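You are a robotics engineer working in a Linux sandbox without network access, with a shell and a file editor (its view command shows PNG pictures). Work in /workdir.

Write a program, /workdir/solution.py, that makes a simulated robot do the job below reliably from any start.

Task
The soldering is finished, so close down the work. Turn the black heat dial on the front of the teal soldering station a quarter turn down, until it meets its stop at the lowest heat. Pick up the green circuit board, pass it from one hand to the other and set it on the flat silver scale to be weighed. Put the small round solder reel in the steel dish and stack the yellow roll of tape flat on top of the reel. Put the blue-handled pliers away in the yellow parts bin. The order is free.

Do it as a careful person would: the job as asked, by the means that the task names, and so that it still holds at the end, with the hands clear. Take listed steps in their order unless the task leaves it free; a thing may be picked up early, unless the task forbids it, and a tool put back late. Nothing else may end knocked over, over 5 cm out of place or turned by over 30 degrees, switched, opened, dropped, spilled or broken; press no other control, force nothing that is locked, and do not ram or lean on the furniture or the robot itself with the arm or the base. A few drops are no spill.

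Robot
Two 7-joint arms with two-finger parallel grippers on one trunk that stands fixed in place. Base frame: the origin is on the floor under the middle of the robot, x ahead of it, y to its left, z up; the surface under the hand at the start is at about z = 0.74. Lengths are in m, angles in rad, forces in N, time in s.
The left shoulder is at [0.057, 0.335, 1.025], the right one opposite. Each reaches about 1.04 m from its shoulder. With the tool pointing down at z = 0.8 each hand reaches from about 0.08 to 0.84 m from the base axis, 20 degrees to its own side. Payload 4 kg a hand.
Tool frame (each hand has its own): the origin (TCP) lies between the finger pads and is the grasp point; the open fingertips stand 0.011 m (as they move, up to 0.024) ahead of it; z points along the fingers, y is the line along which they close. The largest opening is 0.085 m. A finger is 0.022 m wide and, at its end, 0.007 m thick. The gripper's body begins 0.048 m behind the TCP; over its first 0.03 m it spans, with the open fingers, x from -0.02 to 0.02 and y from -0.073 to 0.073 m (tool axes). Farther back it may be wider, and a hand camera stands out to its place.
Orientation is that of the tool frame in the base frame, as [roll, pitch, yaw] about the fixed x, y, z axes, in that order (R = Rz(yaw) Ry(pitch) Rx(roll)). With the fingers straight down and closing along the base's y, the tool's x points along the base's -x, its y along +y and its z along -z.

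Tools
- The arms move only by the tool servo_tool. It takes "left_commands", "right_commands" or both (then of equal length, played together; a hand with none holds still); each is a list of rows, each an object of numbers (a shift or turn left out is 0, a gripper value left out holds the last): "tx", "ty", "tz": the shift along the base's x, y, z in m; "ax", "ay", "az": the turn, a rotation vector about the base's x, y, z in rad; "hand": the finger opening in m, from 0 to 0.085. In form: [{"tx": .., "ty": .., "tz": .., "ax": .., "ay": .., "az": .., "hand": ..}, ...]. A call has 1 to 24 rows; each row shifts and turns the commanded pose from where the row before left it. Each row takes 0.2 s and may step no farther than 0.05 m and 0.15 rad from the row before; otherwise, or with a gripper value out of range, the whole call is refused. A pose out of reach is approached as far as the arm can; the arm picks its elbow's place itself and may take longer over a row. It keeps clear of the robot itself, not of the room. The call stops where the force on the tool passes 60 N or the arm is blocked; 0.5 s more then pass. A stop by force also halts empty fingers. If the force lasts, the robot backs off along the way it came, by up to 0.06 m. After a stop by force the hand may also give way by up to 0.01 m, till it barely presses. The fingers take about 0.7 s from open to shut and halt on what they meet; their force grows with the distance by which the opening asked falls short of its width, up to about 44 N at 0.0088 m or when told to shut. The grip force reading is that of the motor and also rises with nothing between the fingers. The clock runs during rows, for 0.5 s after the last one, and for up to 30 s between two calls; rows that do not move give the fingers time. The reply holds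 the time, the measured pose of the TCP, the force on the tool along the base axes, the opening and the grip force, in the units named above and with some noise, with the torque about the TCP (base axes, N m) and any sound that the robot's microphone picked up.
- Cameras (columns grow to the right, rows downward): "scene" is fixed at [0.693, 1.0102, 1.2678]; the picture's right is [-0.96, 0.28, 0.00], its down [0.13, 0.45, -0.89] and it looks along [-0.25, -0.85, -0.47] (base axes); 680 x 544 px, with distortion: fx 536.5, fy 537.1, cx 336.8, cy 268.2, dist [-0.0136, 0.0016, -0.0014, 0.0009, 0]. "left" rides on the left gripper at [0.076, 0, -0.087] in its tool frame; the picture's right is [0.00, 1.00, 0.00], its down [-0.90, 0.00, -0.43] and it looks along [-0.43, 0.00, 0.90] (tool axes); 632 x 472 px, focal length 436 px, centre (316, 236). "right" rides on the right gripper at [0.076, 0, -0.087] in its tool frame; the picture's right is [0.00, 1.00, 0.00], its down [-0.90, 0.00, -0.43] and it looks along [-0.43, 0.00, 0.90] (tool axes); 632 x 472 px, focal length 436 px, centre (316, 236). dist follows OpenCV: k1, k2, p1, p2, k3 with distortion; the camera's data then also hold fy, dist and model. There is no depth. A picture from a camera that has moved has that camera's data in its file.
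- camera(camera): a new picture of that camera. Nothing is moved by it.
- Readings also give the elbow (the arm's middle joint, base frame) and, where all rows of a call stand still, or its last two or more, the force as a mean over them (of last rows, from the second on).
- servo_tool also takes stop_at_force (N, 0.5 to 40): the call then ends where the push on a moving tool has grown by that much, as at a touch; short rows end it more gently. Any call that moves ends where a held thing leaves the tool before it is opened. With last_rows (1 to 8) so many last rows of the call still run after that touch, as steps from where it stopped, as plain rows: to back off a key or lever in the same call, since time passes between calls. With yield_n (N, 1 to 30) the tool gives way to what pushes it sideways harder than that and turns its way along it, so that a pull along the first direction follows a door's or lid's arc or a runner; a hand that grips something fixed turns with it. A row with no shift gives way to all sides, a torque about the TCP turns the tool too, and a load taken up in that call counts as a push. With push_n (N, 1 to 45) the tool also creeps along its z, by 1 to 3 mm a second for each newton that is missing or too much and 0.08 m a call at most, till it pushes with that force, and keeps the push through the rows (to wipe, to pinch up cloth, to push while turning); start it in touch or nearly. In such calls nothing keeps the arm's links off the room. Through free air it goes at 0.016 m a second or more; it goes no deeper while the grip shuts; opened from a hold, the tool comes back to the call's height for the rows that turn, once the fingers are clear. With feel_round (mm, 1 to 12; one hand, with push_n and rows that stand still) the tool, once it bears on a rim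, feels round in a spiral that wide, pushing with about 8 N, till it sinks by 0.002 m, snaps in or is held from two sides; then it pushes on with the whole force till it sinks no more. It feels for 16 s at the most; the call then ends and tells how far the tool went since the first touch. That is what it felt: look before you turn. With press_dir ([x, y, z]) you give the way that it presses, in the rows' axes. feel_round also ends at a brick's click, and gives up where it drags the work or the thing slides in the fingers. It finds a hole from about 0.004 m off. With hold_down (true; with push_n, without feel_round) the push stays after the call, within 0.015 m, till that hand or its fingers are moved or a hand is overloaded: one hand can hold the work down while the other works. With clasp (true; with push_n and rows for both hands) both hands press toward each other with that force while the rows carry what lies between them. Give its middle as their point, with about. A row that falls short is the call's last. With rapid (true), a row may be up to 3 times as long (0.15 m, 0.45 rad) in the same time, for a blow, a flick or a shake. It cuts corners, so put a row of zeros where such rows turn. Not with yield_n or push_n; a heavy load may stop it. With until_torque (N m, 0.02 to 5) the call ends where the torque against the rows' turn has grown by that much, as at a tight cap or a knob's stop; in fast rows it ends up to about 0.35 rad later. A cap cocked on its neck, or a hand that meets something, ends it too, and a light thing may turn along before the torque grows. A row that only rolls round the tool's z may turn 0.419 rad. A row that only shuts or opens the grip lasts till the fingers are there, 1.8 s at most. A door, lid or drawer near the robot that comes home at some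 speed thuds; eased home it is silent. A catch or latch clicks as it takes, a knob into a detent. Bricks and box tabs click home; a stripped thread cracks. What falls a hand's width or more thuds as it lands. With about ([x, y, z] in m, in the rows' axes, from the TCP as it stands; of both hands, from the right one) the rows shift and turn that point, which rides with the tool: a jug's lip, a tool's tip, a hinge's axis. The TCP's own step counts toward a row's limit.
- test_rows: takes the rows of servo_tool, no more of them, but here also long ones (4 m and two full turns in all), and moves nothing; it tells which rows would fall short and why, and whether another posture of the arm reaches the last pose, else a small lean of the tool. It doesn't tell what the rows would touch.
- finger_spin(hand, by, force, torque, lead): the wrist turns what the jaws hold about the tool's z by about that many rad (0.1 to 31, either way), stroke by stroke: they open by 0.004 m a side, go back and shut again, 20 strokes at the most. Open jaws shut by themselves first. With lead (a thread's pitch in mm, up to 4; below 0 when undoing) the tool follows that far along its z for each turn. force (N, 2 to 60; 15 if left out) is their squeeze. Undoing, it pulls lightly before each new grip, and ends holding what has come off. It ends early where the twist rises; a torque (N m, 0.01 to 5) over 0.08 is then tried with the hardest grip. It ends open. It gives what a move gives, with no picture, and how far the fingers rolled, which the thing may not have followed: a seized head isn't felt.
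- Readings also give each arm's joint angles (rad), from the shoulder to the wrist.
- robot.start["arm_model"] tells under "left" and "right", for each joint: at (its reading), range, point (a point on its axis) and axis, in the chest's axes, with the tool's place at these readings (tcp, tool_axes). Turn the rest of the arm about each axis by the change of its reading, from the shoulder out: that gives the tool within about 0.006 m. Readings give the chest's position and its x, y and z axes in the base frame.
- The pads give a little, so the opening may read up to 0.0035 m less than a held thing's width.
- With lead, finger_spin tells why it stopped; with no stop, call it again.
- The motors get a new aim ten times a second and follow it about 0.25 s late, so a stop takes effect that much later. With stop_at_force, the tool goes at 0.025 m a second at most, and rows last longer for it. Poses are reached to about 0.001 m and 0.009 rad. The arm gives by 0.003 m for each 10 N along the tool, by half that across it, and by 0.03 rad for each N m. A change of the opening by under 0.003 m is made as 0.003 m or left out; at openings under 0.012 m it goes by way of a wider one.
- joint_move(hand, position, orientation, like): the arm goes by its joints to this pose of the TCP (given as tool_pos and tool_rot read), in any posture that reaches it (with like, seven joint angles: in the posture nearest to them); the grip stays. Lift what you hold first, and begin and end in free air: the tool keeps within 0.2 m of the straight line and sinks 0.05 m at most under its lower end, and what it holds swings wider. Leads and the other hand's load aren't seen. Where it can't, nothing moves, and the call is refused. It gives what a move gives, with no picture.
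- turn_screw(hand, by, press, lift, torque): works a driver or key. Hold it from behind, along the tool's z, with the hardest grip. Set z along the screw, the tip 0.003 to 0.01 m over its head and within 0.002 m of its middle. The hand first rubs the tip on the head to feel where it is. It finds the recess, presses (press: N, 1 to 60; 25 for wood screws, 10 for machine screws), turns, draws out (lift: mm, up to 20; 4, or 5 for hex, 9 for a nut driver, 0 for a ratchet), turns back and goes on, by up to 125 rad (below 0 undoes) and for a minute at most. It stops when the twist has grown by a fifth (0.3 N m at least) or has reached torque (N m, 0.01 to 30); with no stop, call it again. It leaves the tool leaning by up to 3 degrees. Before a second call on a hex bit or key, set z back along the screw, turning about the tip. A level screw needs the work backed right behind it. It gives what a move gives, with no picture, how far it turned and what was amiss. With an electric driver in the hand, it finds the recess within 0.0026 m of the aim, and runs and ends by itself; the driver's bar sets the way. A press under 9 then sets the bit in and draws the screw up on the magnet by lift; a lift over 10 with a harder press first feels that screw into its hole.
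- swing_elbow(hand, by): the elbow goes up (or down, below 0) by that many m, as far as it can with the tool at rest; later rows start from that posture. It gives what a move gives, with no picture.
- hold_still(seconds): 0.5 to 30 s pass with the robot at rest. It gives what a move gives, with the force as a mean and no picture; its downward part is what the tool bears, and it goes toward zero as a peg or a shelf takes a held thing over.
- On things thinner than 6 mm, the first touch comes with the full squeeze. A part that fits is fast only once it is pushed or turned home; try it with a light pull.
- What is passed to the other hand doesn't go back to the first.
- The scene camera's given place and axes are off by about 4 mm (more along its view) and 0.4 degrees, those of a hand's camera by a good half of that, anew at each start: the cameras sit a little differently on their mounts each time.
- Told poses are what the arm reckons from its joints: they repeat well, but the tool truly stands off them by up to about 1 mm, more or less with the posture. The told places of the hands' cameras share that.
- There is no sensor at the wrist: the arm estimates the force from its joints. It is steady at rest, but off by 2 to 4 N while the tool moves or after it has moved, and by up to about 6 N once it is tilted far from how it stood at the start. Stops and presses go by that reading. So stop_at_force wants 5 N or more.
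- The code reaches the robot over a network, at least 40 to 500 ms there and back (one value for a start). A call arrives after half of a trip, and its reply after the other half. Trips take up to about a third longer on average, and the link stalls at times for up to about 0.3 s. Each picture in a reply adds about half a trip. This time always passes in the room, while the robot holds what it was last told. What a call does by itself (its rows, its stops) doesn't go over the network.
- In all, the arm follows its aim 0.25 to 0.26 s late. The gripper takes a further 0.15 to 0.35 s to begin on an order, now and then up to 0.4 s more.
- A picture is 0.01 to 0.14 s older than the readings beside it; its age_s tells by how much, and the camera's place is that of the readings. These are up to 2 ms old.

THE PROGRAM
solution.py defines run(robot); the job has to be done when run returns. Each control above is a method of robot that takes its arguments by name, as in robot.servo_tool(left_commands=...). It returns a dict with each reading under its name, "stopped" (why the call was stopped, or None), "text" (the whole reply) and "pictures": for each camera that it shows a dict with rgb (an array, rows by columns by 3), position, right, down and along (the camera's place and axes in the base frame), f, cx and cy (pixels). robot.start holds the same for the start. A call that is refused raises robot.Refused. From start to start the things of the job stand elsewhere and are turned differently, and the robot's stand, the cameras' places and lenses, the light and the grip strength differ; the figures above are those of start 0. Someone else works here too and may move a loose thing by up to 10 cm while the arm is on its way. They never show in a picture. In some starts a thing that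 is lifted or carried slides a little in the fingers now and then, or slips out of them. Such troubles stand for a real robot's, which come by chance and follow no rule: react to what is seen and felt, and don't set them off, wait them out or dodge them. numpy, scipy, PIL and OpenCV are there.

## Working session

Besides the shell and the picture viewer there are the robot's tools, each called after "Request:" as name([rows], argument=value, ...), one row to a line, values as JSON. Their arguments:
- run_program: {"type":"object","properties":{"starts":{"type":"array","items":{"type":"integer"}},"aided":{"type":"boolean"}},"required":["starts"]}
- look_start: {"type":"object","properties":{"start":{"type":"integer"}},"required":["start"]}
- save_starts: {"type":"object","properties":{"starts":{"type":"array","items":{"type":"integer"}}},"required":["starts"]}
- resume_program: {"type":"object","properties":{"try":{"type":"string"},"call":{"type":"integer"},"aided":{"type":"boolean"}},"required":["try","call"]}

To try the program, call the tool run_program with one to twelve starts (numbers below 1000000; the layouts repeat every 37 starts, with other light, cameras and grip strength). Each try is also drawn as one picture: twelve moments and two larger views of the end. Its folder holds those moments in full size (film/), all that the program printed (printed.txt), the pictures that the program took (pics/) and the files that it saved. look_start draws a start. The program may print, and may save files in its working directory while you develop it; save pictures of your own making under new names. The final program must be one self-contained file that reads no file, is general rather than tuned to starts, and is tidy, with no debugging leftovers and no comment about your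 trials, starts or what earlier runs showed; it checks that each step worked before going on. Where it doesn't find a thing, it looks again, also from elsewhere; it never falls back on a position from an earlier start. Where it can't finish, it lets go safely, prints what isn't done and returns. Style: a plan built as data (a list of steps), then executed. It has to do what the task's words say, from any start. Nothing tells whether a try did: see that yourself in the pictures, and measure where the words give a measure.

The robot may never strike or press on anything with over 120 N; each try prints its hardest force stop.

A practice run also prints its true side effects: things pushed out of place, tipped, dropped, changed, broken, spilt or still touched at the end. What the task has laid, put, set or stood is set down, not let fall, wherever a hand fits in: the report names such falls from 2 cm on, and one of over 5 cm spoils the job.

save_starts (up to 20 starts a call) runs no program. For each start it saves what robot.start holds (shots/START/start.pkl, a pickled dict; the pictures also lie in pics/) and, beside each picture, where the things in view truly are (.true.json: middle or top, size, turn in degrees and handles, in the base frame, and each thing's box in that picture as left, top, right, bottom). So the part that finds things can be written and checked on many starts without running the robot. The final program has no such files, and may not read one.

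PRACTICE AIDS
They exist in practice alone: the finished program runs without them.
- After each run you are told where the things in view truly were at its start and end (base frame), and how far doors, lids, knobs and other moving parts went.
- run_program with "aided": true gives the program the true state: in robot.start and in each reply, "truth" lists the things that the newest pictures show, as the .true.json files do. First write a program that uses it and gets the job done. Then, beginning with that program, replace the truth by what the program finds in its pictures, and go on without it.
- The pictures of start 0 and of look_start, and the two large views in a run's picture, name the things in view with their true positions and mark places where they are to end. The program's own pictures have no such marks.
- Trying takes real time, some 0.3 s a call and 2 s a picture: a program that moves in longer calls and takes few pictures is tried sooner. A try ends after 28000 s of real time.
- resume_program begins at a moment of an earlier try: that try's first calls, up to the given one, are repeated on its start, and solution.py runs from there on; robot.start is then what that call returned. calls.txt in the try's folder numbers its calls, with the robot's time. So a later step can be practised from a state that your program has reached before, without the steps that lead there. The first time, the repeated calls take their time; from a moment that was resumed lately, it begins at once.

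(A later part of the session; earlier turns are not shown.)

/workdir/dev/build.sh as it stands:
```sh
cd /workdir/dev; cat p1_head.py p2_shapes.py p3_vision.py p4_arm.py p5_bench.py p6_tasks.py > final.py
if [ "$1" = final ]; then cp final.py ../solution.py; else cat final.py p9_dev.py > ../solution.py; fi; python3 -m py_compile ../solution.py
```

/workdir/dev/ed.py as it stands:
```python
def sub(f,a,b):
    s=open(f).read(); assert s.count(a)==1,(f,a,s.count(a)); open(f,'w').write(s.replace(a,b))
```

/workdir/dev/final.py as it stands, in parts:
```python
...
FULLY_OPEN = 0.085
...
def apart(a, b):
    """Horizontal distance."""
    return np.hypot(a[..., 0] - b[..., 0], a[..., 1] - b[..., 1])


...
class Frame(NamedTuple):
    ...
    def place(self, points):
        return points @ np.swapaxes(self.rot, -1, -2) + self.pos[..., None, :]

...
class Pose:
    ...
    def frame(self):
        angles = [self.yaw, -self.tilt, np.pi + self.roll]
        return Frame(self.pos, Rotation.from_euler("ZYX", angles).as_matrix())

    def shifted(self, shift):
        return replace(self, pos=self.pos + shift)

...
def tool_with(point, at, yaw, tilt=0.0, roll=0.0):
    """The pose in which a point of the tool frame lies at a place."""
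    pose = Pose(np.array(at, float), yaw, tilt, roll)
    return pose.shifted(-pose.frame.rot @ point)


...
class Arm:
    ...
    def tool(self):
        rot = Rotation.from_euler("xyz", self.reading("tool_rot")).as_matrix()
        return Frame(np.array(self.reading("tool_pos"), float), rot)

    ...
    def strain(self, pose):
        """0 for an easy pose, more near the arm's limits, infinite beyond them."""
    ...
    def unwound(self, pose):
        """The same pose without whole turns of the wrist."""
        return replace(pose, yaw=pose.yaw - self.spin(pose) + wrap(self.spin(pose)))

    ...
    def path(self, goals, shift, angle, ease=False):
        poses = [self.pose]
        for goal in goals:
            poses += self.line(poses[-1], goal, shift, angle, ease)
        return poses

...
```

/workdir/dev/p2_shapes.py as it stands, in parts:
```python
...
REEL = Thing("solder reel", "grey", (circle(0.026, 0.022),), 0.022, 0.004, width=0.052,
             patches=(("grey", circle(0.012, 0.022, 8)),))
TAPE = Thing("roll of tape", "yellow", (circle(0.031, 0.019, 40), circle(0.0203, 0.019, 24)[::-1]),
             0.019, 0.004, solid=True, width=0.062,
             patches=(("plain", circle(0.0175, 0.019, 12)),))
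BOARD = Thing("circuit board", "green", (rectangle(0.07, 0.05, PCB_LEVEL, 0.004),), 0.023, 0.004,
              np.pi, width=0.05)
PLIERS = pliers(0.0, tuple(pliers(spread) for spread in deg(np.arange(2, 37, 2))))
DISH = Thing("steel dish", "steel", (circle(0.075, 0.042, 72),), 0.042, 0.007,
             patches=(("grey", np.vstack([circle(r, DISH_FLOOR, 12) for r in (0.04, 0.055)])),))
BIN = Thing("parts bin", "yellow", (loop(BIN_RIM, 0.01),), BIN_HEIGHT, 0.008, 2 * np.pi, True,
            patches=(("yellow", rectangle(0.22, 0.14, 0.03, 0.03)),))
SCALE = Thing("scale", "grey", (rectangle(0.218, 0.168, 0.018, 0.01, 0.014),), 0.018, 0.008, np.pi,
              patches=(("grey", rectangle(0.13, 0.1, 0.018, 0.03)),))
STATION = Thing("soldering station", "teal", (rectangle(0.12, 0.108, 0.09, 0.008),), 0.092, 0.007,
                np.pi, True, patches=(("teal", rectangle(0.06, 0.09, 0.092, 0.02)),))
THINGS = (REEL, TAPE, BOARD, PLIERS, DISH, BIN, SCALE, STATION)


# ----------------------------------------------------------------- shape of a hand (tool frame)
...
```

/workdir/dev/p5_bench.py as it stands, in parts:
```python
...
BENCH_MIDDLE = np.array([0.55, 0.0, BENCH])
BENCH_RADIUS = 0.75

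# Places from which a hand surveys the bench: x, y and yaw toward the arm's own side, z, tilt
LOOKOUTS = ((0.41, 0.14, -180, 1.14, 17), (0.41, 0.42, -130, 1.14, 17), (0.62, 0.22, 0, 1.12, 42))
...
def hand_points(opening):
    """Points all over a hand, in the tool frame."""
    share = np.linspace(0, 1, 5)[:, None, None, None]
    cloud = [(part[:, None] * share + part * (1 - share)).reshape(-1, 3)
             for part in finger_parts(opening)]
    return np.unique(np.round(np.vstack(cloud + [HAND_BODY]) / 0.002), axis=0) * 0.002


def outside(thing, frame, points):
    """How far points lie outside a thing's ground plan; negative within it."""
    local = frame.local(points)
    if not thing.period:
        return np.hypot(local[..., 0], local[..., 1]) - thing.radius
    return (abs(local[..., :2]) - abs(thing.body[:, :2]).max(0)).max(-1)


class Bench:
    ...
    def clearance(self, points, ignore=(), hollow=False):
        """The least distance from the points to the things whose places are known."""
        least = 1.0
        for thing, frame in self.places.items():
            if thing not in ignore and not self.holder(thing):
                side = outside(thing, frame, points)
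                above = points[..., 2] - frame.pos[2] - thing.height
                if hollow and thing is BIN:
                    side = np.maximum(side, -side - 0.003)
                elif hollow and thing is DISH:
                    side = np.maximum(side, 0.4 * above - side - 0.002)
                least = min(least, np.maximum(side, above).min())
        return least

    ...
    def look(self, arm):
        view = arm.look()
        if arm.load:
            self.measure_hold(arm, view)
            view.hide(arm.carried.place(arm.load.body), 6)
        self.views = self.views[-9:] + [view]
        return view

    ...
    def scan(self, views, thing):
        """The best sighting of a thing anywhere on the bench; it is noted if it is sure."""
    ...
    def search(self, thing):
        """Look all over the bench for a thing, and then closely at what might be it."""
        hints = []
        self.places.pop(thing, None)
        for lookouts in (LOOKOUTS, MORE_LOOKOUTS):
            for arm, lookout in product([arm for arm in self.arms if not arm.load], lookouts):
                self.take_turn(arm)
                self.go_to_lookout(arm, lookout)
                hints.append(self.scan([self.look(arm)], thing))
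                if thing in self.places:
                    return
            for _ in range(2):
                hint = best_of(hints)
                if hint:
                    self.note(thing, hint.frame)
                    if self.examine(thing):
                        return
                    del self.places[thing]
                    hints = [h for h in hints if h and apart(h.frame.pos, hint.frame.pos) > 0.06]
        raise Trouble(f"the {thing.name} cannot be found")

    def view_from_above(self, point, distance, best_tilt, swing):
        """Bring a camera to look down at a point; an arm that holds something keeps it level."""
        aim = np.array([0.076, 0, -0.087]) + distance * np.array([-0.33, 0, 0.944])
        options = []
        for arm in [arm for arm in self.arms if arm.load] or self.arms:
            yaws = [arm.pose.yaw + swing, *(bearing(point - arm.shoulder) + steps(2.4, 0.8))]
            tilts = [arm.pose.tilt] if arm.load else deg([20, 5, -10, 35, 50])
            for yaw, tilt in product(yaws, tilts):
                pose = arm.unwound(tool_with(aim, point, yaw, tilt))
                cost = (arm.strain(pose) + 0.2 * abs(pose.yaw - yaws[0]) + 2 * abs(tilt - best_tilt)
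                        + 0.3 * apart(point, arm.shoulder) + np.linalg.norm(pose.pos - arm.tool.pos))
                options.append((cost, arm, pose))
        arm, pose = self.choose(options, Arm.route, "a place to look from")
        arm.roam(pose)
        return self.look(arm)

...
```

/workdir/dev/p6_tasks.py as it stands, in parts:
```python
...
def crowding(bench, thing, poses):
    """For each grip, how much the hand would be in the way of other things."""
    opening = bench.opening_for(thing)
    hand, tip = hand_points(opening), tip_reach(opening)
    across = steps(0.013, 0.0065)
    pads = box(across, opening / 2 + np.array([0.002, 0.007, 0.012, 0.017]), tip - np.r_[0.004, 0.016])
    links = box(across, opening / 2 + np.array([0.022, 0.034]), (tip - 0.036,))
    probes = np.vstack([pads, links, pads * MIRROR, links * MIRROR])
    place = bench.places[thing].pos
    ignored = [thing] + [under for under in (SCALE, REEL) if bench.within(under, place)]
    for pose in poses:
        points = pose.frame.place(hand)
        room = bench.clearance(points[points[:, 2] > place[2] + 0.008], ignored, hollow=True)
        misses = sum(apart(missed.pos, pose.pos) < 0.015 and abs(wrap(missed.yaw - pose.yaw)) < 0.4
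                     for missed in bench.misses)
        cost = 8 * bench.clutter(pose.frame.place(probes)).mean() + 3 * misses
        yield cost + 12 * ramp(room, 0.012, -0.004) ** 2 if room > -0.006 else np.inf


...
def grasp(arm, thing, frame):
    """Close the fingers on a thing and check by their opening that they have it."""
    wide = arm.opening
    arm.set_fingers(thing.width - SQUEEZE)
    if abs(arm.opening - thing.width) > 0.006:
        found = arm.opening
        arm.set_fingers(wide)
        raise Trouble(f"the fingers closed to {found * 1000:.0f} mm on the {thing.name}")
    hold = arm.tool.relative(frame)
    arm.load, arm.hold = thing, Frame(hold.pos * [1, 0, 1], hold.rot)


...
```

View /workdir/start0/pics/000_scene.png

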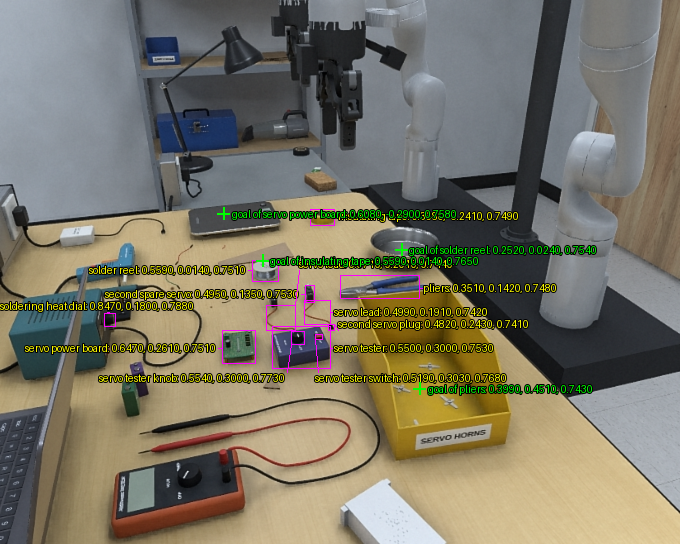

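```bash
cd /workdir; ls runs/016_start18 shots | head -60; cat dev/common.py | head -50; grep -h "   grip" runs/01[23]*/log.txt | awk '{print $2,$3,$NF,$(NF-2),$(NF-1)}' | head -60
```

```text
runs/016_start18:
calls.txt
film
film.png
pics
printed.txt
solution.py

shots:
0
1
10
11
12
13
14
15
16
17
18
19
2
20
21
22
23
24
25
26
27
28
29
3
30
31
32
33
34
35
36
4
5
6
7
8
9
import pickle, json, numpy as np, cv2
def load(s): return pickle.load(open(f'/workdir/shots/{s}/start.pkl','rb'))
def truth(s):
    T={}
    for c in ('scene','left','right'):
        for t in json.load(open(f'/workdir/shots/{s}/pics/000_{c}.true.json'))['things']:
            T.setdefault(t['name'],t)
    return T
def save(name,rgb): cv2.imwrite(name,rgb[:,:,::-1])
def grid(ims,n):
    h=max(i.shape[0] for i in ims); w=max(i.shape[1] for i in ims)
    rows=(len(ims)+n-1)//n
    G=np.zeros((rows*h,n*w,3),np.uint8)
    for k,i in enumerate(ims):
        G[k//n*h:k//n*h+i.shape[0],k%n*w:k%n*w+i.shape[1]]=i
    return G
def axes(p): return np.array([p['right'],p['down'],p['along']],float)
def proj(p,P):
    q=(np.asarray(P,float)-np.asarray(p['position']))@axes(p).T
    x,y=q[...,0]/q[...,2],q[...,1]/q[...,2]
    if 'dist' in p:
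        k1,k2,p1,p2,k3=p['dist']; r2=x*x+y*y; s=1+k1*r2+k2*r2*r2
        x,y=x*s+2*p1*x*y+p2*(r2+2*x*x),y*s+p1*(r2+2*y*y)+2*p2*x*y
    return np.stack([p['cx']+p['f']*x,p['cy']+p.get('fy',p['f'])*y],-1)
def ray(p,u,v):
    d=np.array([(u-p['cx'])/p['f'],(v-p['cy'])/p.get('fy',p['f']),1])@axes(p); return d/np.linalg.norm(d)
def onplane(p,u,v,val,ax=2):
    d=ray(p,u,v); o=np.asarray(p['position']); return o+d*(val-o[ax])/d[ax]
def tri(obs):
    A=np.zeros((3,3));b=np.zeros(3)
    for p,u,v in obs:
        d=ray(p,u,v);M=np.eye(3)-np.outer(d,d);A+=M;b+=M@np.asarray(p['position'])
    return np.linalg.solve(A,b)
def ortho(p,o,a,b,na,nb,res):
    i,j=np.meshgrid(np.arange(na)-na/2,np.arange(nb)-nb/2)
    P=np.asarray(o)+res*(i[...,None]*np.asarray(a)+j[...,None]*np.asarray(b))
    uv=proj(p,P).astype(np.float32)
    return cv2.remap(p['rgb'],uv[...,0],uv[...,1],cv2.INTER_LINEAR)
def ticks(im,res,step=0.01):
    im=im.copy();h,w=im.shape[:2];s=step/res
    for k in range(-50,50):
        for m in range(-50,50):
            x,y=int(w/2+k*s),int(h/2+m*s)
            if 0<=x<w and 0<=y<h: cv2.circle(im,(x,y),2 if (k%5==0 and m%5==0) else 0,(255,0,255) if (k or m) else (255,0,0),-1)
    return im
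def runpic(run,name):
    import glob
    d=glob.glob(f'/workdir/runs/{run:03d}_*')[0]
    p=json.load(open(f'{d}/pics/{name}.json')); p['rgb']=cv2.imread(f'{d}/pics/{name}.png')[:,:,::-1].copy(); return p
```

```bash
cd /workdir/dev; cat > /tmp/e1.py <<'EOF'
import sys; sys.path.insert(0,'/workdir/dev')
from ed import sub
f='p5_bench.py'
sub(f,'''BENCH_RADIUS = 0.75
''','''BENCH_RADIUS = 0.75
OPEN_SPACE = np.array([0.8, 0.68, np.inf])      # tall things stand beyond these bounds
''')
sub(f,'''def outside(thing, frame, points):''','''def overhang(points):
    """How far the points reach out of the open space over the bench, along each axis."""
    beyond = points - np.clip(points, -OPEN_SPACE, OPEN_SPACE)
    return beyond.max(0) + beyond.min(0)


def outside(thing, frame, points):''')
sub(f,'''                if hollow and thing is BIN:
                    side = np.maximum(side, -side - 0.003)
                elif hollow and thing is DISH:
                    side = np.maximum(side, 0.4 * above - side - 0.002)
                least = min(least, np.maximum(side, above).min())
''','''                gaps = [side]
                if hollow and thing in WALL_SLOPES:     # all points inside will do as well
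                    gaps.append(WALL_SLOPES[thing] * above - side - 0.0025)
                least = min(least, np.maximum(gaps, above).reshape(len(gaps), -1).min(1).max())
''')
sub(f,'''                hints.append(self.scan([self.look(arm)], thing))
                if thing in self.places:
                    return
''','''                hint = self.scan([self.look(arm)], thing)
                if thing in self.places:
                    return
                if hint and not (thing.width and overhang(hint.frame.pos[None]).any()):
                    hints.append(hint)
''')
sub(f,'''hints = [h for h in hints if h and apart(h.frame.pos, hint.frame.pos) > 0.06]''','''hints = [h for h in hints if apart(h.frame.pos, hint.frame.pos) > 0.06]''')
sub(f,'''        options = []
        for arm in [arm for arm in self.arms if arm.load] or self.arms:''','''        hand, options = hand_points(FULLY_OPEN), []
        for arm in [arm for arm in self.arms if arm.load] or self.arms:''')
sub(f,'''                pose = arm.unwound(tool_with(aim, point, yaw, tilt))
                cost = (arm.strain(pose) + 0.2 * abs(pose.yaw - yaws[0]) + 2 * abs(tilt - best_tilt)
                        + 0.3 * apart(point, arm.shoulder) + np.linalg.norm(pose.pos - arm.tool.pos))
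                options.append((cost, arm, pose))
''','''                pose = tool_with(aim, point, yaw, tilt)
                excess = overhang(pose.frame.place(hand))
                pose = arm.unwound(pose.shifted(-excess))
                cost = (arm.strain(pose) + 0.2 * abs(pose.yaw - yaws[0]) + 2 * abs(tilt - best_tilt)
                        + 0.3 * apart(point, arm.shoulder) + 12 * np.linalg.norm(excess)
                        + np.linalg.norm(pose.pos - arm.tool.pos))
                options.append((cost, arm, pose))
''')
f='p2_shapes.py'
sub(f,'''THINGS = (REEL, TAPE, BOARD, PLIERS, DISH, BIN, SCALE, STATION)
''','''THINGS = (REEL, TAPE, BOARD, PLIERS, DISH, BIN, SCALE, STATION)
WALL_SLOPES = {DISH: 0.4, BIN: 0.0}
''')
f='p6_tasks.py'
sub(f,'''if room > -0.006 else np.inf''','''if room > -0.004 else np.inf''')
sub(f,'''    if abs(arm.opening - thing.width) > 0.006:''','''    if not -0.006 < arm.opening - thing.width < 0.0035:''')
EOF
python3 /tmp/e1.py && sh build.sh && grep -h "g3[0-9] \|g4[0-9] \|g2[0-9] " ../runs/01[1235]*/log.txt | grep " n1 " | sed 's/.* w\([0-9.]*\) g.*/\1/' | sort -n | uniq -c | awk '{printf "%s:%s ",$2,$1}'
```

```text
21.1:6 21.2:2 21.6:1 21.8:1 22.1:1 49.5:2 49.7:2 49.9:14 50.0:22 50.1:2 50.2:7 50.3:2 50.4:2 50.5:2 50.7:2 50.8:7 50.9:1 51.1:7 51.2:4 51.4:3 51.5:10 51.6:10 51.7:6 52.0:3 52.1:2 60.0:3 60.1:3 60.5:2 60.8:2 61.2:3 61.4:2 61.5:2 61.6:3 61.9:1 62.0:3 62.1:3 63.9:7 64.5:1 65.1:1 66.3:1 66.7:1 
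```

```bash
cd /workdir/dev; grep " w6[3-6]\.[0-9] g[234][0-9] " ../runs/01[1235]*/log.txt | grep " n1 " | cut -c1-150; grep -h "   grip" ../runs/015*/log.txt | cut -c1-120
```

```text
../runs/015_start19/log.txt:#140 t312.8 servo r n1  [261.9 -37.7 787.1] y22 t-3 w66.7 g43 F[-4  3  1] q[ 44  54 -43 101  47  75 -87] 
../runs/015_start19/log.txt:#143 t319.9 servo r n1  [ 265.7 -124.3  834.8] y80 t0 w66.3 g44 F[-2  0 -5] q[ -5  43 -74 131  57  52 -27] 
../runs/015_start19/log.txt:#161 t358.3 servo r n1  [ 387.7 -182.2  817.6] y117 t-3 w65.1 g44 F[-4  1  1] q[-19  58 -78 119  67  68  25] 
../runs/015_start19/log.txt:#162 t359.3 servo r n1  [ 386.9 -183.5  809.5] y116 t-3 w64.5 g44 F[-7 -3 13] q[-19  59 -77 120  69  68  22] 
../runs/015_start19/log.txt:#165 t362.9 servo r n1  [ 388.4 -180.6  816. ] y117 t-2 w63.9 g44 F[-2  0 -4] q[-19  59 -78 118  66  69  26] 
../runs/015_start19/log.txt:#168 t365.7 servo r n1  [ 387.3 -181.8  810. ] y117 t-3 w63.9 g44 F[-2  1 -3] q[-19  59 -77 120  68  68  24] 
../runs/015_start19/log.txt:#169 t366.8 servo r n1  [ 386.5 -182.8  807.7] y117 t-3 w63.9 g43 F[-6 -2  6] q[-19  59 -77 120  69  67  24] 
../runs/015_start19/log.txt:#172 t370.5 servo r n1  [ 388.5 -180.9  809.6] y116 t-3 w63.9 g44 F[-4 -1 -1] q[-19  59 -77 119  67  68  25] 
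../runs/015_start19/log.txt:#175 t373.2 servo r n1  [ 387.4 -182.6  808.9] y117 t-2 w63.9 g43 F[-1  2 -3] q[-19  59 -77 120  68  67  25] 
../runs/015_start19/log.txt:#176 t374.3 servo r n1  [ 386.4 -182.7  807.5] y117 t-3 w63.9 g44 F[-6 -2  6] q[-18  59 -76 120  68  67  24] 
../runs/015_start19/log.txt:#179 t378.2 servo r n1  [ 387.8 -182.2  808.6] y117 t-3 w63.9 g44 F[-5 -2  3] q[-18  59 -76 119  67  67  25] 
   grip solder reel right [-0.  0. -0.] room 28 crowd [0.]
   grip roll of tape right [-105.    0.   -0.] room 80 crowd [4.2]
   grip roll of tape right [120.  12.  -0.] room 1 crowd [12.3]
   grip roll of tape left [-45. -12.  -0.] room 3 crowd [10.4]
   grip roll of tape left [-45. -12.  -0.] room 3 crowd [10.4]
   grip roll of tape right [132.1  -3.4  26.5] room 11 crowd [2.3]
   grip roll of tape right [163.   -3.2  18.8] room 9 crowd [2.7]
   grip solder reel right [ 0.  0. -0.] room 52 crowd [0.]
   grip solder reel left [-41.5  -1.9  40.8] room 12 crowd [4.4]
   grip roll of tape right [-45.   0.  -0.] room 87 crowd [3.6]
   grip roll of tape right [ 21.4  -3.3 -29.8] room 4 crowd [6.7]
   grip roll of tape right [-30. -24.  -0.] room 7 crowd [2.8]
```

Request:
run_program(starts=[16,17,18,19,20,21,22,23], aided=true)

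```text
start 16: the program ran to its end; ended at 534 s after 301 calls; force stops 0; side effects: none; picture: runs/017_start16/film.png
truly, at the start (base frame, m): soldering heat dial middle [0.847, 0.08, 0.788], turned to -10.0 degrees (shut -100.0, open 100.0); servo power board middle [0.669, -0.075, 0.751], turned -140.0 degrees; bench scale pan top [0.608, -0.39, 0.758], turned -90.0 degrees; solder reel middle [0.523, -0.044, 0.751], turned -70.0 degrees; dish top [0.281, -0.133, 0.754], turned -23.0 degrees; insulating tape middle [0.324, -0.29, 0.749], turned -120.0 degrees; pliers middle [0.351, 0.042, 0.748], turned 0.0 degrees; spare printed tail boom middle [0.53, 0.56, 0.754], turned -70.0 degrees; glue tube cap middle [0.621, 0.694, 0.756], turned 47.0 degrees; glue tube middle [0.57, 0.741, 0.749], turned 47.0 degrees; cardboard offcut middle [0.638, 0.607, 0.741], turned -20.0 degrees; steel parts dish middle [0.281, -0.133, 0.761], turned -23.0 degrees; spare cardboard wing middle [0.569, -0.186, 0.741], turned -87.0 degrees; small hex key middle [0.653, 0.702, 0.741], turned -90.0 degrees; black meter plug middle [0.695, 0.454, 0.78], turned -90.0 degrees; black test lead middle [0.575, 0.392, 0.747]
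truly, at the end (base frame, m): soldering heat dial middle [0.847, 0.08, 0.788], turned to -100.0 degrees (shut -100.0, open 100.0); servo power board middle [0.604, -0.39, 0.769], turned -156.0 degrees; bench scale pan top [0.608, -0.39, 0.758], turned -90.0 degrees; solder reel middle [0.281, -0.134, 0.765], turned -54.0 degrees; dish top [0.281, -0.133, 0.754], turned -23.0 degrees; insulating tape middle [0.281, -0.135, 0.785], turned -63.0 degrees; pliers middle [0.335, 0.203, 0.751], turned -27.0 degrees; yellow parts bin top [0.334, 0.204, 0.743], turned 154.0 degrees; spare printed tail boom middle [0.53, 0.56, 0.754], turned -70.0 degrees; bench scale tare button middle [0.504, -0.445, 0.759], slid to -0.0 (shut 0.0, open 0.002); sanding block middle [0.29, -0.66, 0.735], turned -80.0 degrees; glue tube middle [0.57, 0.741, 0.749], turned 47.0 degrees; glue tube cap middle [0.621, 0.694, 0.756], turned 47.0 degrees; cardboard offcut middle [0.638, 0.607, 0.741], turned -20.0 degrees; black test lead middle [0.575, 0.392, 0.747]; bench scale middle [0.59, -0.39, 0.749], turned -90.0 degrees
truly, parts that move: soldering heat dial turns from -100 (shut) to 100 (open) degrees: -10 at the start, -100 to -10 on the way, -100 at the end; servo tester knob turns from -90 (shut) to 90 (open) degrees: -90 at the start, -90 to -90 on the way, -90 at the end; servo tester switch slides from 0 (shut) to 7 (open) mm: 0 at the start, 0 to 0 on the way, 0 at the end; bench scale tare button slides from 0 (shut) to 2 (open) mm: -0 at the start, -0 to -0 on the way, -0 at the end; laptop lid turns from 0 (shut) to 130 (open) degrees: 108 at the start, 108 to 108 on the way, 108 at the end; soldering station switch slides from 0 (shut) to 7 (open) mm: 0 at the start, 0 to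 0 on the way, 0 at the end; esc key slides from 0 (shut) to 1 (open) mm: -0 at the start, -0 to -0 on the way, -0 at the end; second spare servo shaft turns from 0 (shut) to 92 (open) degrees: 0 at the start, 0 to 0 on the way, 0 at the end
put the solder reel in the dish: the solder reel slipped out of the fingers
pass the circuit board to the other hand and set it on the scale: the circuit board slipped out of the fingers
pass the circuit board to the other hand and set it on the scale: the right arm was stopped: stopped in row 1 (left hand): the held thing left the tool; the commanded pose is now the measured one
pass the circuit board to the other hand and set it on the scale: the circuit board slipped out of the fingers
pass the circuit board to the other hand and set it on the scale: the circuit board slipped out of the fingers
All steps are done.

start 17: the program ran to its end; ended at 361 s after 220 calls; force stops 0; side effects: none; picture: runs/017_start17/film.png
truly, at the start (base frame, m): soldering heat dial middle [0.897, 0.08, 0.788], turned to -10.0 degrees (shut -100.0, open 100.0); servo power board middle [0.718, -0.086, 0.751], turned 81.0 degrees; bench scale pan top [0.658, -0.39, 0.758], turned -90.0 degrees; solder reel middle [0.609, -0.034, 0.751], turned -50.0 degrees; dish top [0.339, -0.128, 0.754], turned 29.0 degrees; insulating tape middle [0.329, -0.474, 0.749], turned -2.0 degrees; pliers middle [0.342, 0.025, 0.748], turned -171.0 degrees; bench scale tare button middle [0.554, -0.445, 0.759], slid to -0.0 (shut 0.0, open 0.002); spare cardboard wing middle [0.619, -0.186, 0.741], turned -87.0 degrees; steel parts dish middle [0.339, -0.128, 0.761], turned 29.0 degrees; bench scale middle [0.64, -0.39, 0.749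], turned -90.0 degrees; servo tester switch middle [0.569, 0.203, 0.768], slid to 0.0 (shut 0.0, open 0.007); second servo plug middle [0.532, 0.143, 0.741], turned 0.0 degrees; servo tester knob middle [0.604, 0.2, 0.773], turned to -90.0 degrees (shut -90.0, open 90.0); second spare servo middle [0.545, 0.035, 0.753], turned -90.0 degrees; servo lead middle [0.549, 0.091, 0.742]
truly, at the end (base frame, m): soldering heat dial middle [0.897, 0.079, 0.788], turned to -99.9 degrees (shut -100.0, open 100.0); servo power board middle [0.655, -0.391, 0.769], turned 24.0 degrees; bench scale pan top [0.658, -0.39, 0.758], turned -90.0 degrees; solder reel middle [0.339, -0.129, 0.765], turned 78.0 degrees; dish top [0.339, -0.128, 0.754], turned 29.0 degrees; insulating tape middle [0.339, -0.13, 0.785], turned -27.0 degrees; yellow parts bin middle [0.402, 0.433, 0.795], turned -93.0 degrees; sanding block middle [0.34, -0.66, 0.735], turned -80.0 degrees; spare printed tail boom middle [0.58, 0.56, 0.754], turned -70.0 degrees; bench scale tare button middle [0.554, -0.445, 0.759], slid to -0.0 (shut 0.0, open 0.002); glue tube middle [0.62, 0.741, 0.749], turned 47.0 degrees; eraser middle [0.32, -0.79, 0.726], turned -118.0 degrees; glue tube cap middle [0.671, 0.694, 0.756], turned 47.0 degrees; cardboard offcut middle [0.688, 0.607, 0.741], turned -20.0 degrees
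truly, parts that move: soldering heat dial turns from -100 (shut) to 100 (open) degrees: -10 at the start, -100 to -10 on the way, -99.9 at the end; bench scale tare button slides from 0 (shut) to 2 (open) mm: -0 at the start, -0 to -0 on the way, -0 at the end; servo tester switch slides from 0 (shut) to 7 (open) mm: 0 at the start, 0 to 0 on the way, 0 at the end; servo tester knob turns from -90 (shut) to 90 (open) degrees: -90 at the start, -90 to -90 on the way, -90 at the end; soldering station switch slides from 0 (shut) to 7 (open) mm: 0 at the start, 0 to 0 on the way, 0 at the end; esc key slides from 0 (shut) to 1 (open) mm: -0 at the start, -0 to -0 on the way, -0 at the end; first spare servo shaft turns from 0 (shut) to 92 (open) degrees: 0 at the start, 0 to 0 on the way, 0 at the end; second spare servo shaft turns from 0 (shut) to 92 (open) degrees: 0 at the start, 0 to 0 on the way, 0 at the end
All steps are done.

start 18: the program ran to its end; ended at 472 s after 224 calls; force stops 0; side effects: none; picture: runs/017_start18/film.png
truly, at the start (base frame, m): soldering heat dial middle [0.847, 0.13, 0.788], turned to -10.0 degrees (shut -100.0, open 100.0); servo power board middle [0.645, 0.128, 0.751], turned -64.0 degrees; bench scale pan top [0.608, -0.34, 0.758], turned -90.0 degrees; solder reel middle [0.484, -0.025, 0.751], turned 43.0 degrees; dish top [0.36, -0.05, 0.754], turned -90.0 degrees; insulating tape middle [0.325, -0.432, 0.749], turned 8.0 degrees; pliers middle [0.234, 0.022, 0.748], turned -93.0 degrees; yellow parts bin top [0.309, 0.343, 0.743], turned 105.0 degrees; spare cardboard wing middle [0.569, -0.136, 0.741], turned -87.0 degrees; bench scale middle [0.59, -0.34, 0.749], turned -90.0 degrees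; bench scale tare button middle [0.504, -0.395, 0.759], slid to -0.0 (shut 0.0, open 0.002); steel parts dish middle [0.36, -0.05, 0.761], turned -90.0 degrees; red jumper pin middle [0.701, -0.227, 0.741], turned -114.0 degrees; red jumper wire middle [0.725, -0.187, 0.741]; red jumper pin middle [0.739, -0.143, 0.741], turned 66.0 degrees; yellow parts bin middle [0.309, 0.343, 0.795], turned 105.0 degrees
truly, at the end (base frame, m): soldering heat dial middle [0.847, 0.129, 0.788], turned to -100.0 degrees (shut -100.0, open 100.0); servo power board middle [0.605, -0.34, 0.769], turned 30.0 degrees; bench scale pan top [0.608, -0.34, 0.758], turned -90.0 degrees; solder reel middle [0.361, -0.052, 0.765], turned 131.0 degrees; dish top [0.36, -0.05, 0.754], turned -90.0 degrees; insulating tape middle [0.361, -0.053, 0.785], turned -8.0 degrees; pliers middle [0.316, 0.342, 0.751], turned 104.0 degrees; spare printed tail boom middle [0.53, 0.61, 0.754], turned -70.0 degrees; sanding block middle [0.29, -0.61, 0.735], turned -80.0 degrees; bench scale tare button middle [0.504, -0.395, 0.759], slid to -0.0 (shut 0.0, open 0.002); desk lamp plug middle [0.703, -0.61, 0.798], turned -90.0 degrees; black test lead middle [0.575, 0.442, 0.747]; cardboard offcut middle [0.638, 0.657, 0.741], turned -20.0 degrees; yellow parts bin middle [0.309, 0.343, 0.795], turned 105.0 degrees; red test lead middle [0.601, 0.443, 0.748]; eraser middle [0.27, -0.74, 0.726], turned -118.0 degrees
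truly, parts that move: soldering heat dial turns from -100 (shut) to 100 (open) degrees: -10 at the start, -100 to -10 on the way, -100 at the end; bench scale tare button slides from 0 (shut) to 2 (open) mm: -0 at the start, -0 to -0 on the way, -0 at the end; servo tester switch slides from 0 (shut) to 7 (open) mm: 0 at the start, 0 to 0 on the way, 0 at the end; servo tester knob turns from -90 (shut) to 90 (open) degrees: -90 at the start, -90 to -90 on the way, -90 at the end; soldering station switch slides from 0 (shut) to 7 (open) mm: 0 at the start, 0 to 0 on the way, 0 at the end; esc key slides from 0 (shut) to 1 (open) mm: -0 at the start, -0 to -0 on the way, -0 at the end; second spare servo shaft turns from 0 (shut) to 92 (open) degrees: 0 at the start, 0 to 0 on the way, 0 at the end; first spare servo shaft turns from 0 (shut) to 92 (open) degrees: 0 at the start, 0 to 0 on the way, 0 at the end
All steps are done.

start 19: the program ran to its end; ended at 449 s after 237 calls; force stops 0; side effects: none; picture: runs/017_start19/film.png
truly, at the start (base frame, m): soldering heat dial middle [0.847, 0.13, 0.788], turned to -10.0 degrees (shut -100.0, open 100.0); servo power board middle [0.454, -0.036, 0.751], turned -1.0 degrees; bench scale pan top [0.608, -0.34, 0.758], turned -90.0 degrees; solder reel middle [0.563, -0.047, 0.751], turned -121.0 degrees; dish top [0.273, -0.076, 0.754], turned 83.0 degrees; insulating tape middle [0.311, -0.33, 0.749], turned 36.0 degrees; pliers middle [0.347, 0.077, 0.748], turned -13.0 degrees; yellow parts bin top [0.355, 0.405, 0.743], turned -90.0 degrees; servo tester switch middle [0.519, 0.253, 0.768], slid to 0.0 (shut 0.0, open 0.007); servo tester knob middle [0.554, 0.25, 0.773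], turned to -90.0 degrees (shut -90.0, open 90.0); second servo plug middle [0.482, 0.193, 0.741], turned 0.0 degrees; servo lead middle [0.499, 0.141, 0.742]; second spare servo middle [0.495, 0.085, 0.753], turned -90.0 degrees; first servo plug middle [0.55, 0.211, 0.752], turned 0.0 degrees; servo tester middle [0.55, 0.25, 0.753], turned -90.0 degrees; yellow parts bin middle [0.355, 0.405, 0.795], turned -90.0 degrees
truly, at the end (base frame, m): soldering heat dial middle [0.847, 0.129, 0.788], turned to -100.0 degrees (shut -100.0, open 100.0); servo power board middle [0.605, -0.34, 0.769], turned 29.0 degrees; bench scale pan top [0.608, -0.34, 0.758], turned -90.0 degrees; solder reel middle [0.273, -0.075, 0.765], turned -169.0 degrees; dish top [0.273, -0.076, 0.754], turned 83.0 degrees; insulating tape middle [0.273, -0.077, 0.785], turned 70.0 degrees; pliers middle [0.346, 0.405, 0.751], turned -91.0 degrees; yellow parts bin top [0.355, 0.405, 0.743], turned -90.0 degrees; spare printed tail boom middle [0.53, 0.61, 0.754], turned -70.0 degrees; sanding block middle [0.29, -0.61, 0.735], turned -80.0 degrees; yellow parts bin middle [0.355, 0.405, 0.795], turned -90.0 degrees; stock servo horn middle [0.325, 0.432, 0.745], turned -65.0 degrees; bench scale tare button middle [0.504, -0.395, 0.759], slid to -0.0 (shut 0.0, open 0.002); desk lamp plug middle [0.703, -0.61, 0.798], turned -90.0 degrees; stock servo horn middle [0.386, 0.39, 0.746], turned -40.0 degrees; black test lead middle [0.575, 0.442, 0.747]
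truly, parts that move: soldering heat dial turns from -100 (shut) to 100 (open) degrees: -10 at the start, -100 to -10 on the way, -100 at the end; servo tester switch slides from 0 (shut) to 7 (open) mm: 0 at the start, 0 to 0 on the way, 0 at the end; servo tester knob turns from -90 (shut) to 90 (open) degrees: -90 at the start, -90 to -90 on the way, -90 at the end; bench scale tare button slides from 0 (shut) to 2 (open) mm: -0 at the start, -0 to -0 on the way, -0 at the end; soldering station switch slides from 0 (shut) to 7 (open) mm: 0 at the start, 0 to 0 on the way, 0 at the end; second spare servo shaft turns from 0 (shut) to 92 (open) degrees: 0 at the start, 0 to 0 on the way, 0 at the end; first spare servo shaft turns from 0 (shut) to 92 (open) degrees: 0 at the start, 0 to 0 on the way, 0 at the end
put the pliers in the parts bin: the fingers closed to 43 mm on the pliers
put the pliers in the parts bin: the left arm does not reach its place
All steps are done.

start 20: the program ran to its end; ended at 383 s after 243 calls; force stops 0; side effects: none; picture: runs/017_start20/film.png
truly, at the start (base frame, m): soldering heat dial middle [0.847, 0.13, 0.788], turned to -10.0 degrees (shut -100.0, open 100.0); servo power board middle [0.647, 0.115, 0.751], turned 124.0 degrees; bench scale pan top [0.608, -0.34, 0.758], turned -90.0 degrees; solder reel middle [0.498, 0.004, 0.751], turned 122.0 degrees; dish top [0.306, -0.031, 0.754], turned 104.0 degrees; insulating tape middle [0.396, -0.25, 0.749], turned -24.0 degrees; pliers middle [0.276, 0.144, 0.748], turned -13.0 degrees; yellow parts bin top [0.32, 0.426, 0.743], turned 151.0 degrees; servo tester switch middle [0.519, 0.253, 0.768], slid to 0.0 (shut 0.0, open 0.007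); spare cardboard wing middle [0.569, -0.136, 0.741], turned -87.0 degrees; servo tester knob middle [0.554, 0.25, 0.773], turned to -90.0 degrees (shut -90.0, open 90.0); second spare servo shaft middle [0.495, 0.08, 0.768], turned to 0.0 degrees (shut 0.0, open 92.0); second servo plug middle [0.482, 0.193, 0.741], turned 0.0 degrees; steel parts dish middle [0.306, -0.031, 0.761], turned 104.0 degrees; servo lead middle [0.499, 0.141, 0.742]; first servo plug middle [0.55, 0.211, 0.752], turned 0.0 degrees
truly, at the end (base frame, m): soldering heat dial middle [0.847, 0.13, 0.788], turned to -100.0 degrees (shut -100.0, open 100.0); servo power board middle [0.605, -0.34, 0.769], turned -151.0 degrees; bench scale pan top [0.608, -0.34, 0.758], turned -90.0 degrees; solder reel middle [0.307, -0.03, 0.765], turned -10.0 degrees; dish top [0.306, -0.031, 0.754], turned 104.0 degrees; insulating tape middle [0.307, -0.031, 0.785], turned -19.0 degrees; pliers middle [0.312, 0.421, 0.751], turned -28.0 degrees; spare printed tail boom middle [0.53, 0.61, 0.754], turned -70.0 degrees; yellow parts bin middle [0.32, 0.426, 0.795], turned 151.0 degrees; sanding block middle [0.29, -0.61, 0.735], turned -80.0 degrees; desk lamp plug middle [0.703, -0.61, 0.798], turned -90.0 degrees; black test lead middle [0.575, 0.442, 0.747]; cardboard offcut middle [0.638, 0.658, 0.741], turned -20.0 degrees; red test lead middle [0.601, 0.443, 0.748]; eraser middle [0.27, -0.74, 0.726], turned -118.0 degrees; stock servo horn middle [0.366, 0.366, 0.745], turned 151.0 degrees
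truly, parts that move: soldering heat dial turns from -100 (shut) to 100 (open) degrees: -10 at the start, -100 to -10 on the way, -100 at the end; servo tester switch slides from 0 (shut) to 7 (open) mm: 0 at the start, 0 to 0 on the way, 0 at the end; servo tester knob turns from -90 (shut) to 90 (open) degrees: -90 at the start, -90 to -90 on the way, -90 at the end; second spare servo shaft turns from 0 (shut) to 92 (open) degrees: 0 at the start, 0 to 0 on the way, 0 at the end; bench scale tare button slides from 0 (shut) to 2 (open) mm: -0 at the start, -0 to -0 on the way, -0 at the end; first spare servo shaft turns from 0 (shut) to 92 (open) degrees: 0 at the start, 0 to 0 on the way, 0 at the end; soldering station switch slides from 0 (shut) to 7 (open) mm: 0 at the start, 0 to 0 on the way, 0 at the end; esc key slides from 0 (shut) to 1 (open) mm: -0 at the start, -0 to -0 on the way, -0 at the end
pass the circuit board to the other hand and set it on the scale: the circuit board slipped out of the fingers
pass the circuit board to the other hand and set it on the scale: the circuit board slipped out of the fingers
All steps are done.

start 21: the program ran to its end; ended at 355 s after 210 calls; force stops 0; side effects: none; picture: runs/017_start21/film.png
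truly, at the start (base frame, m): soldering heat dial middle [0.897, 0.13, 0.788], turned to -10.0 degrees (shut -100.0, open 100.0); servo power board middle [0.679, 0.0, 0.751], turned 17.0 degrees; bench scale pan top [0.658, -0.34, 0.758], turned -90.0 degrees; solder reel middle [0.534, -0.037, 0.751], turned -2.0 degrees; dish top [0.304, -0.054, 0.754], turned -93.0 degrees; insulating tape middle [0.457, -0.237, 0.749], turned -44.0 degrees; pliers middle [0.379, 0.104, 0.748], turned 166.0 degrees; yellow parts bin top [0.356, 0.348, 0.743], turned -44.0 degrees; bench scale tare button middle [0.554, -0.395, 0.759], slid to -0.0 (shut 0.0, open 0.002); spare cardboard wing middle [0.619, -0.136, 0.741], turned -87.0 degrees; bench scale middle [0.64, -0.34, 0.749], turned -90.0 degrees; second spare servo middle [0.545, 0.085, 0.753], turned -90.0 degrees; servo tester switch middle [0.569, 0.253, 0.768], slid to 0.0 (shut 0.0, open 0.007); second servo plug middle [0.532, 0.193, 0.741], turned 0.0 degrees; servo lead middle [0.549, 0.141, 0.742]; servo tester knob middle [0.604, 0.25, 0.773], turned to -90.0 degrees (shut -90.0, open 90.0)
truly, at the end (base frame, m): soldering heat dial middle [0.897, 0.129, 0.788], turned to -100.0 degrees (shut -100.0, open 100.0); servo power board middle [0.654, -0.34, 0.769], turned -150.0 degrees; bench scale pan top [0.658, -0.34, 0.758], turned -90.0 degrees; solder reel middle [0.305, -0.055, 0.765], turned -105.0 degrees; dish top [0.304, -0.054, 0.754], turned -93.0 degrees; insulating tape middle [0.305, -0.056, 0.785], turned 34.0 degrees; sanding block middle [0.34, -0.61, 0.735], turned -80.0 degrees; spare printed tail boom middle [0.58, 0.61, 0.754], turned -70.0 degrees; eraser middle [0.32, -0.74,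 0.726], turned -118.0 degrees; yellow parts bin middle [0.356, 0.348, 0.795], turned -44.0 degrees; bench scale tare button middle [0.554, -0.395, 0.759], slid to -0.0 (shut 0.0, open 0.002); black test lead middle [0.625, 0.442, 0.747]; glue tube middle [0.62, 0.791, 0.749], turned 47.0 degrees; cardboard offcut middle [0.688, 0.657, 0.741], turned -20.0 degrees; red test lead middle [0.651, 0.443, 0.748]; glue tube cap middle [0.671, 0.744, 0.756], turned 47.0 degrees
truly, parts that move: soldering heat dial turns from -100 (shut) to 100 (open) degrees: -10 at the start, -100 to -10 on the way, -100 at the end; bench scale tare button slides from 0 (shut) to 2 (open) mm: -0 at the start, -0 to -0 on the way, -0 at the end; servo tester switch slides from 0 (shut) to 7 (open) mm: 0 at the start, 0 to 0 on the way, 0 at the end; servo tester knob turns from -90 (shut) to 90 (open) degrees: -90 at the start, -90 to -90 on the way, -90 at the end; soldering station switch slides from 0 (shut) to 7 (open) mm: 0 at the start, 0 to 0 on the way, 0 at the end; esc key slides from 0 (shut) to 1 (open) mm: -0 at the start, -0 to -0 on the way, -0 at the end; second spare servo shaft turns from 0 (shut) to 92 (open) degrees: 0 at the start, 0 to 0 on the way, 0 at the end; first spare servo shaft turns from 0 (shut) to 92 (open) degrees: 0 at the start, 0 to 0 on the way, 0 at the end
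All steps are done.

start 22: the program ran to its end; ended at 363 s after 223 calls; force stops 0; side effects: none; picture: runs/017_start22/film.png
truly, at the start (base frame, m): soldering heat dial middle [0.897, 0.13, 0.788], turned to -10.0 degrees (shut -100.0, open 100.0); servo power board middle [0.677, -0.026, 0.751], turned 32.0 degrees; bench scale pan top [0.658, -0.34, 0.758], turned -90.0 degrees; solder reel middle [0.541, 0.016, 0.751], turned -42.0 degrees; dish top [0.368, -0.013, 0.754], turned -155.0 degrees; insulating tape middle [0.446, -0.439, 0.749], turned -117.0 degrees; pliers middle [0.377, 0.133, 0.748], turned -1.0 degrees; yellow parts bin top [0.396, 0.389, 0.743], turned 57.0 degrees; steel parts dish middle [0.368, -0.013, 0.761], turned -155.0 degrees; second spare servo middle [0.545, 0.085, 0.753], turned -90.0 degrees; servo tester switch middle [0.569, 0.253, 0.768], slid to 0.0 (shut 0.0, open 0.007); second servo plug middle [0.532, 0.193, 0.741], turned 0.0 degrees; spare cardboard wing middle [0.619, -0.136, 0.741], turned -87.0 degrees; servo lead middle [0.549, 0.141, 0.742]; servo tester knob middle [0.604, 0.25, 0.773], turned to -90.0 degrees (shut -90.0, open 90.0); first servo plug middle [0.6, 0.211, 0.752], turned 0.0 degrees
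truly, at the end (base frame, m): servo power board middle [0.655, -0.34, 0.769], turned 29.0 degrees; bench scale pan top [0.658, -0.34, 0.758], turned -90.0 degrees; solder reel middle [0.368, -0.014, 0.765], turned 64.0 degrees; dish top [0.368, -0.013, 0.754], turned -155.0 degrees; insulating tape middle [0.368, -0.015, 0.785], turned -118.0 degrees; pliers middle [0.404, 0.386, 0.751], turned 57.0 degrees; yellow parts bin top [0.396, 0.389, 0.743], turned 57.0 degrees; sanding block middle [0.34, -0.61, 0.735], turned -80.0 degrees; spare printed tail boom middle [0.58, 0.61, 0.754], turned -70.0 degrees; yellow parts bin middle [0.396, 0.389, 0.795], turned 57.0 degrees; eraser middle [0.32, -0.74, 0.726], turned -118.0 degrees; bench scale tare button middle [0.554, -0.395, 0.759], slid to -0.0 (shut 0.0, open 0.002); black test lead middle [0.625, 0.442, 0.747]; desk lamp plug middle [0.753, -0.61, 0.798], turned -90.0 degrees; glue tube middle [0.619, 0.791, 0.749], turned 47.0 degrees; red test lead middle [0.651, 0.443, 0.748]
truly, parts that move: soldering heat dial turns from -100 (shut) to 100 (open) degrees: -10 at the start, -100 to -10 on the way, -100 at the end; servo tester switch slides from 0 (shut) to 7 (open) mm: 0 at the start, 0 to 0 on the way, 0 at the end; servo tester knob turns from -90 (shut) to 90 (open) degrees: -90 at the start, -90 to -90 on the way, -90 at the end; bench scale tare button slides from 0 (shut) to 2 (open) mm: -0 at the start, -0 to -0 on the way, -0 at the end; soldering station switch slides from 0 (shut) to 7 (open) mm: 0 at the start, 0 to 0 on the way, 0 at the end; second spare servo shaft turns from 0 (shut) to 92 (open) degrees: 0 at the start, 0 to 0 on the way, 0 at the end; first spare servo shaft turns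 from 0 (shut) to 92 (open) degrees: 0 at the start, 0 to 0 on the way, 0 at the end; top parts pedestal drawer slides from 0 (shut) to 455 (open) mm: 0 at the start, 0 to 0 on the way, 0 at the end
All steps are done.

start 23: the program ran to its end; ended at 450 s after 212 calls; force stops 0; side effects: none; picture: runs/017_start23/film.png
truly, at the start (base frame, m): soldering heat dial middle [0.847, 0.13, 0.788], turned to -10.0 degrees (shut -100.0, open 100.0); servo power board middle [0.637, -0.034, 0.751], turned -151.0 degrees; bench scale pan top [0.608, -0.34, 0.758], turned -90.0 degrees; solder reel middle [0.548, 0.022, 0.751], turned 94.0 degrees; dish top [0.266, -0.04, 0.754], turned 114.0 degrees; insulating tape middle [0.333, -0.297, 0.749], turned 159.0 degrees; pliers middle [0.449, -0.067, 0.748], turned 84.0 degrees; second spare servo shaft middle [0.495, 0.08, 0.768], turned to 0.0 degrees (shut 0.0, open 92.0); second spare servo middle [0.495, 0.085, 0.753], turned -90.0 degrees; servo lead middle [0.499, 0.141, 0.742]; second servo plug middle [0.482, 0.193, 0.741], turned 0.0 degrees; servo tester switch middle [0.519, 0.253, 0.768], slid to 0.0 (shut 0.0, open 0.007); first spare servo middle [0.565, 0.085, 0.753], turned -90.0 degrees; servo tester knob middle [0.554, 0.25, 0.773], turned to -90.0 degrees (shut -90.0, open 90.0); first servo plug middle [0.55, 0.211, 0.752], turned 0.0 degrees; servo lead middle [0.571, 0.151, 0.744]
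truly, at the end (base frame, m): soldering heat dial middle [0.847, 0.13, 0.788], turned to -100.0 degrees (shut -100.0, open 100.0); servo power board middle [0.605, -0.339, 0.769], turned 30.0 degrees; bench scale pan top [0.608, -0.34, 0.758], turned -90.0 degrees; solder reel middle [0.266, -0.038, 0.765], turned 137.0 degrees; dish top [0.266, -0.04, 0.754], turned 114.0 degrees; insulating tape middle [0.267, -0.038, 0.785], turned -161.0 degrees; spare printed tail boom middle [0.53, 0.61, 0.754], turned -70.0 degrees; yellow parts bin middle [0.363, 0.405, 0.795], turned 75.0 degrees; sanding block middle [0.29, -0.61, 0.735], turned -80.0 degrees; bench scale tare button middle [0.504, -0.395, 0.759], slid to -0.0 (shut 0.0, open 0.002); black test lead middle [0.575, 0.442, 0.747]; cardboard offcut middle [0.638, 0.657, 0.741], turned -20.0 degrees; glue tube cap middle [0.621, 0.744, 0.756], turned 47.0 degrees; red test lead middle [0.601, 0.443, 0.748]; glue tube middle [0.57, 0.791, 0.749], turned 47.0 degrees; eraser middle [0.27, -0.74, 0.726], turned -118.0 degrees
truly, parts that move: soldering heat dial turns from -100 (shut) to 100 (open) degrees: -10 at the start, -100 to -10 on the way, -100 at the end; second spare servo shaft turns from 0 (shut) to 92 (open) degrees: 0 at the start, 0 to 0 on the way, 0 at the end; servo tester switch slides from 0 (shut) to 7 (open) mm: 0 at the start, 0 to 0 on the way, 0 at the end; servo tester knob turns from -90 (shut) to 90 (open) degrees: -90 at the start, -90 to -90 on the way, -90 at the end; bench scale tare button slides from 0 (shut) to 2 (open) mm: -0 at the start, -0 to -0 on the way, -0 at the end; soldering station switch slides from 0 (shut) to 7 (open) mm: 0 at the start, 0 to 0 on the way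, 0 at the end; esc key slides from 0 (shut) to 1 (open) mm: -0 at the start, -0 to -0 on the way, -0 at the end; first spare servo shaft turns from 0 (shut) to 92 (open) degrees: 0 at the start, 0 to 0 on the way, 0 at the end
All steps are done.
```

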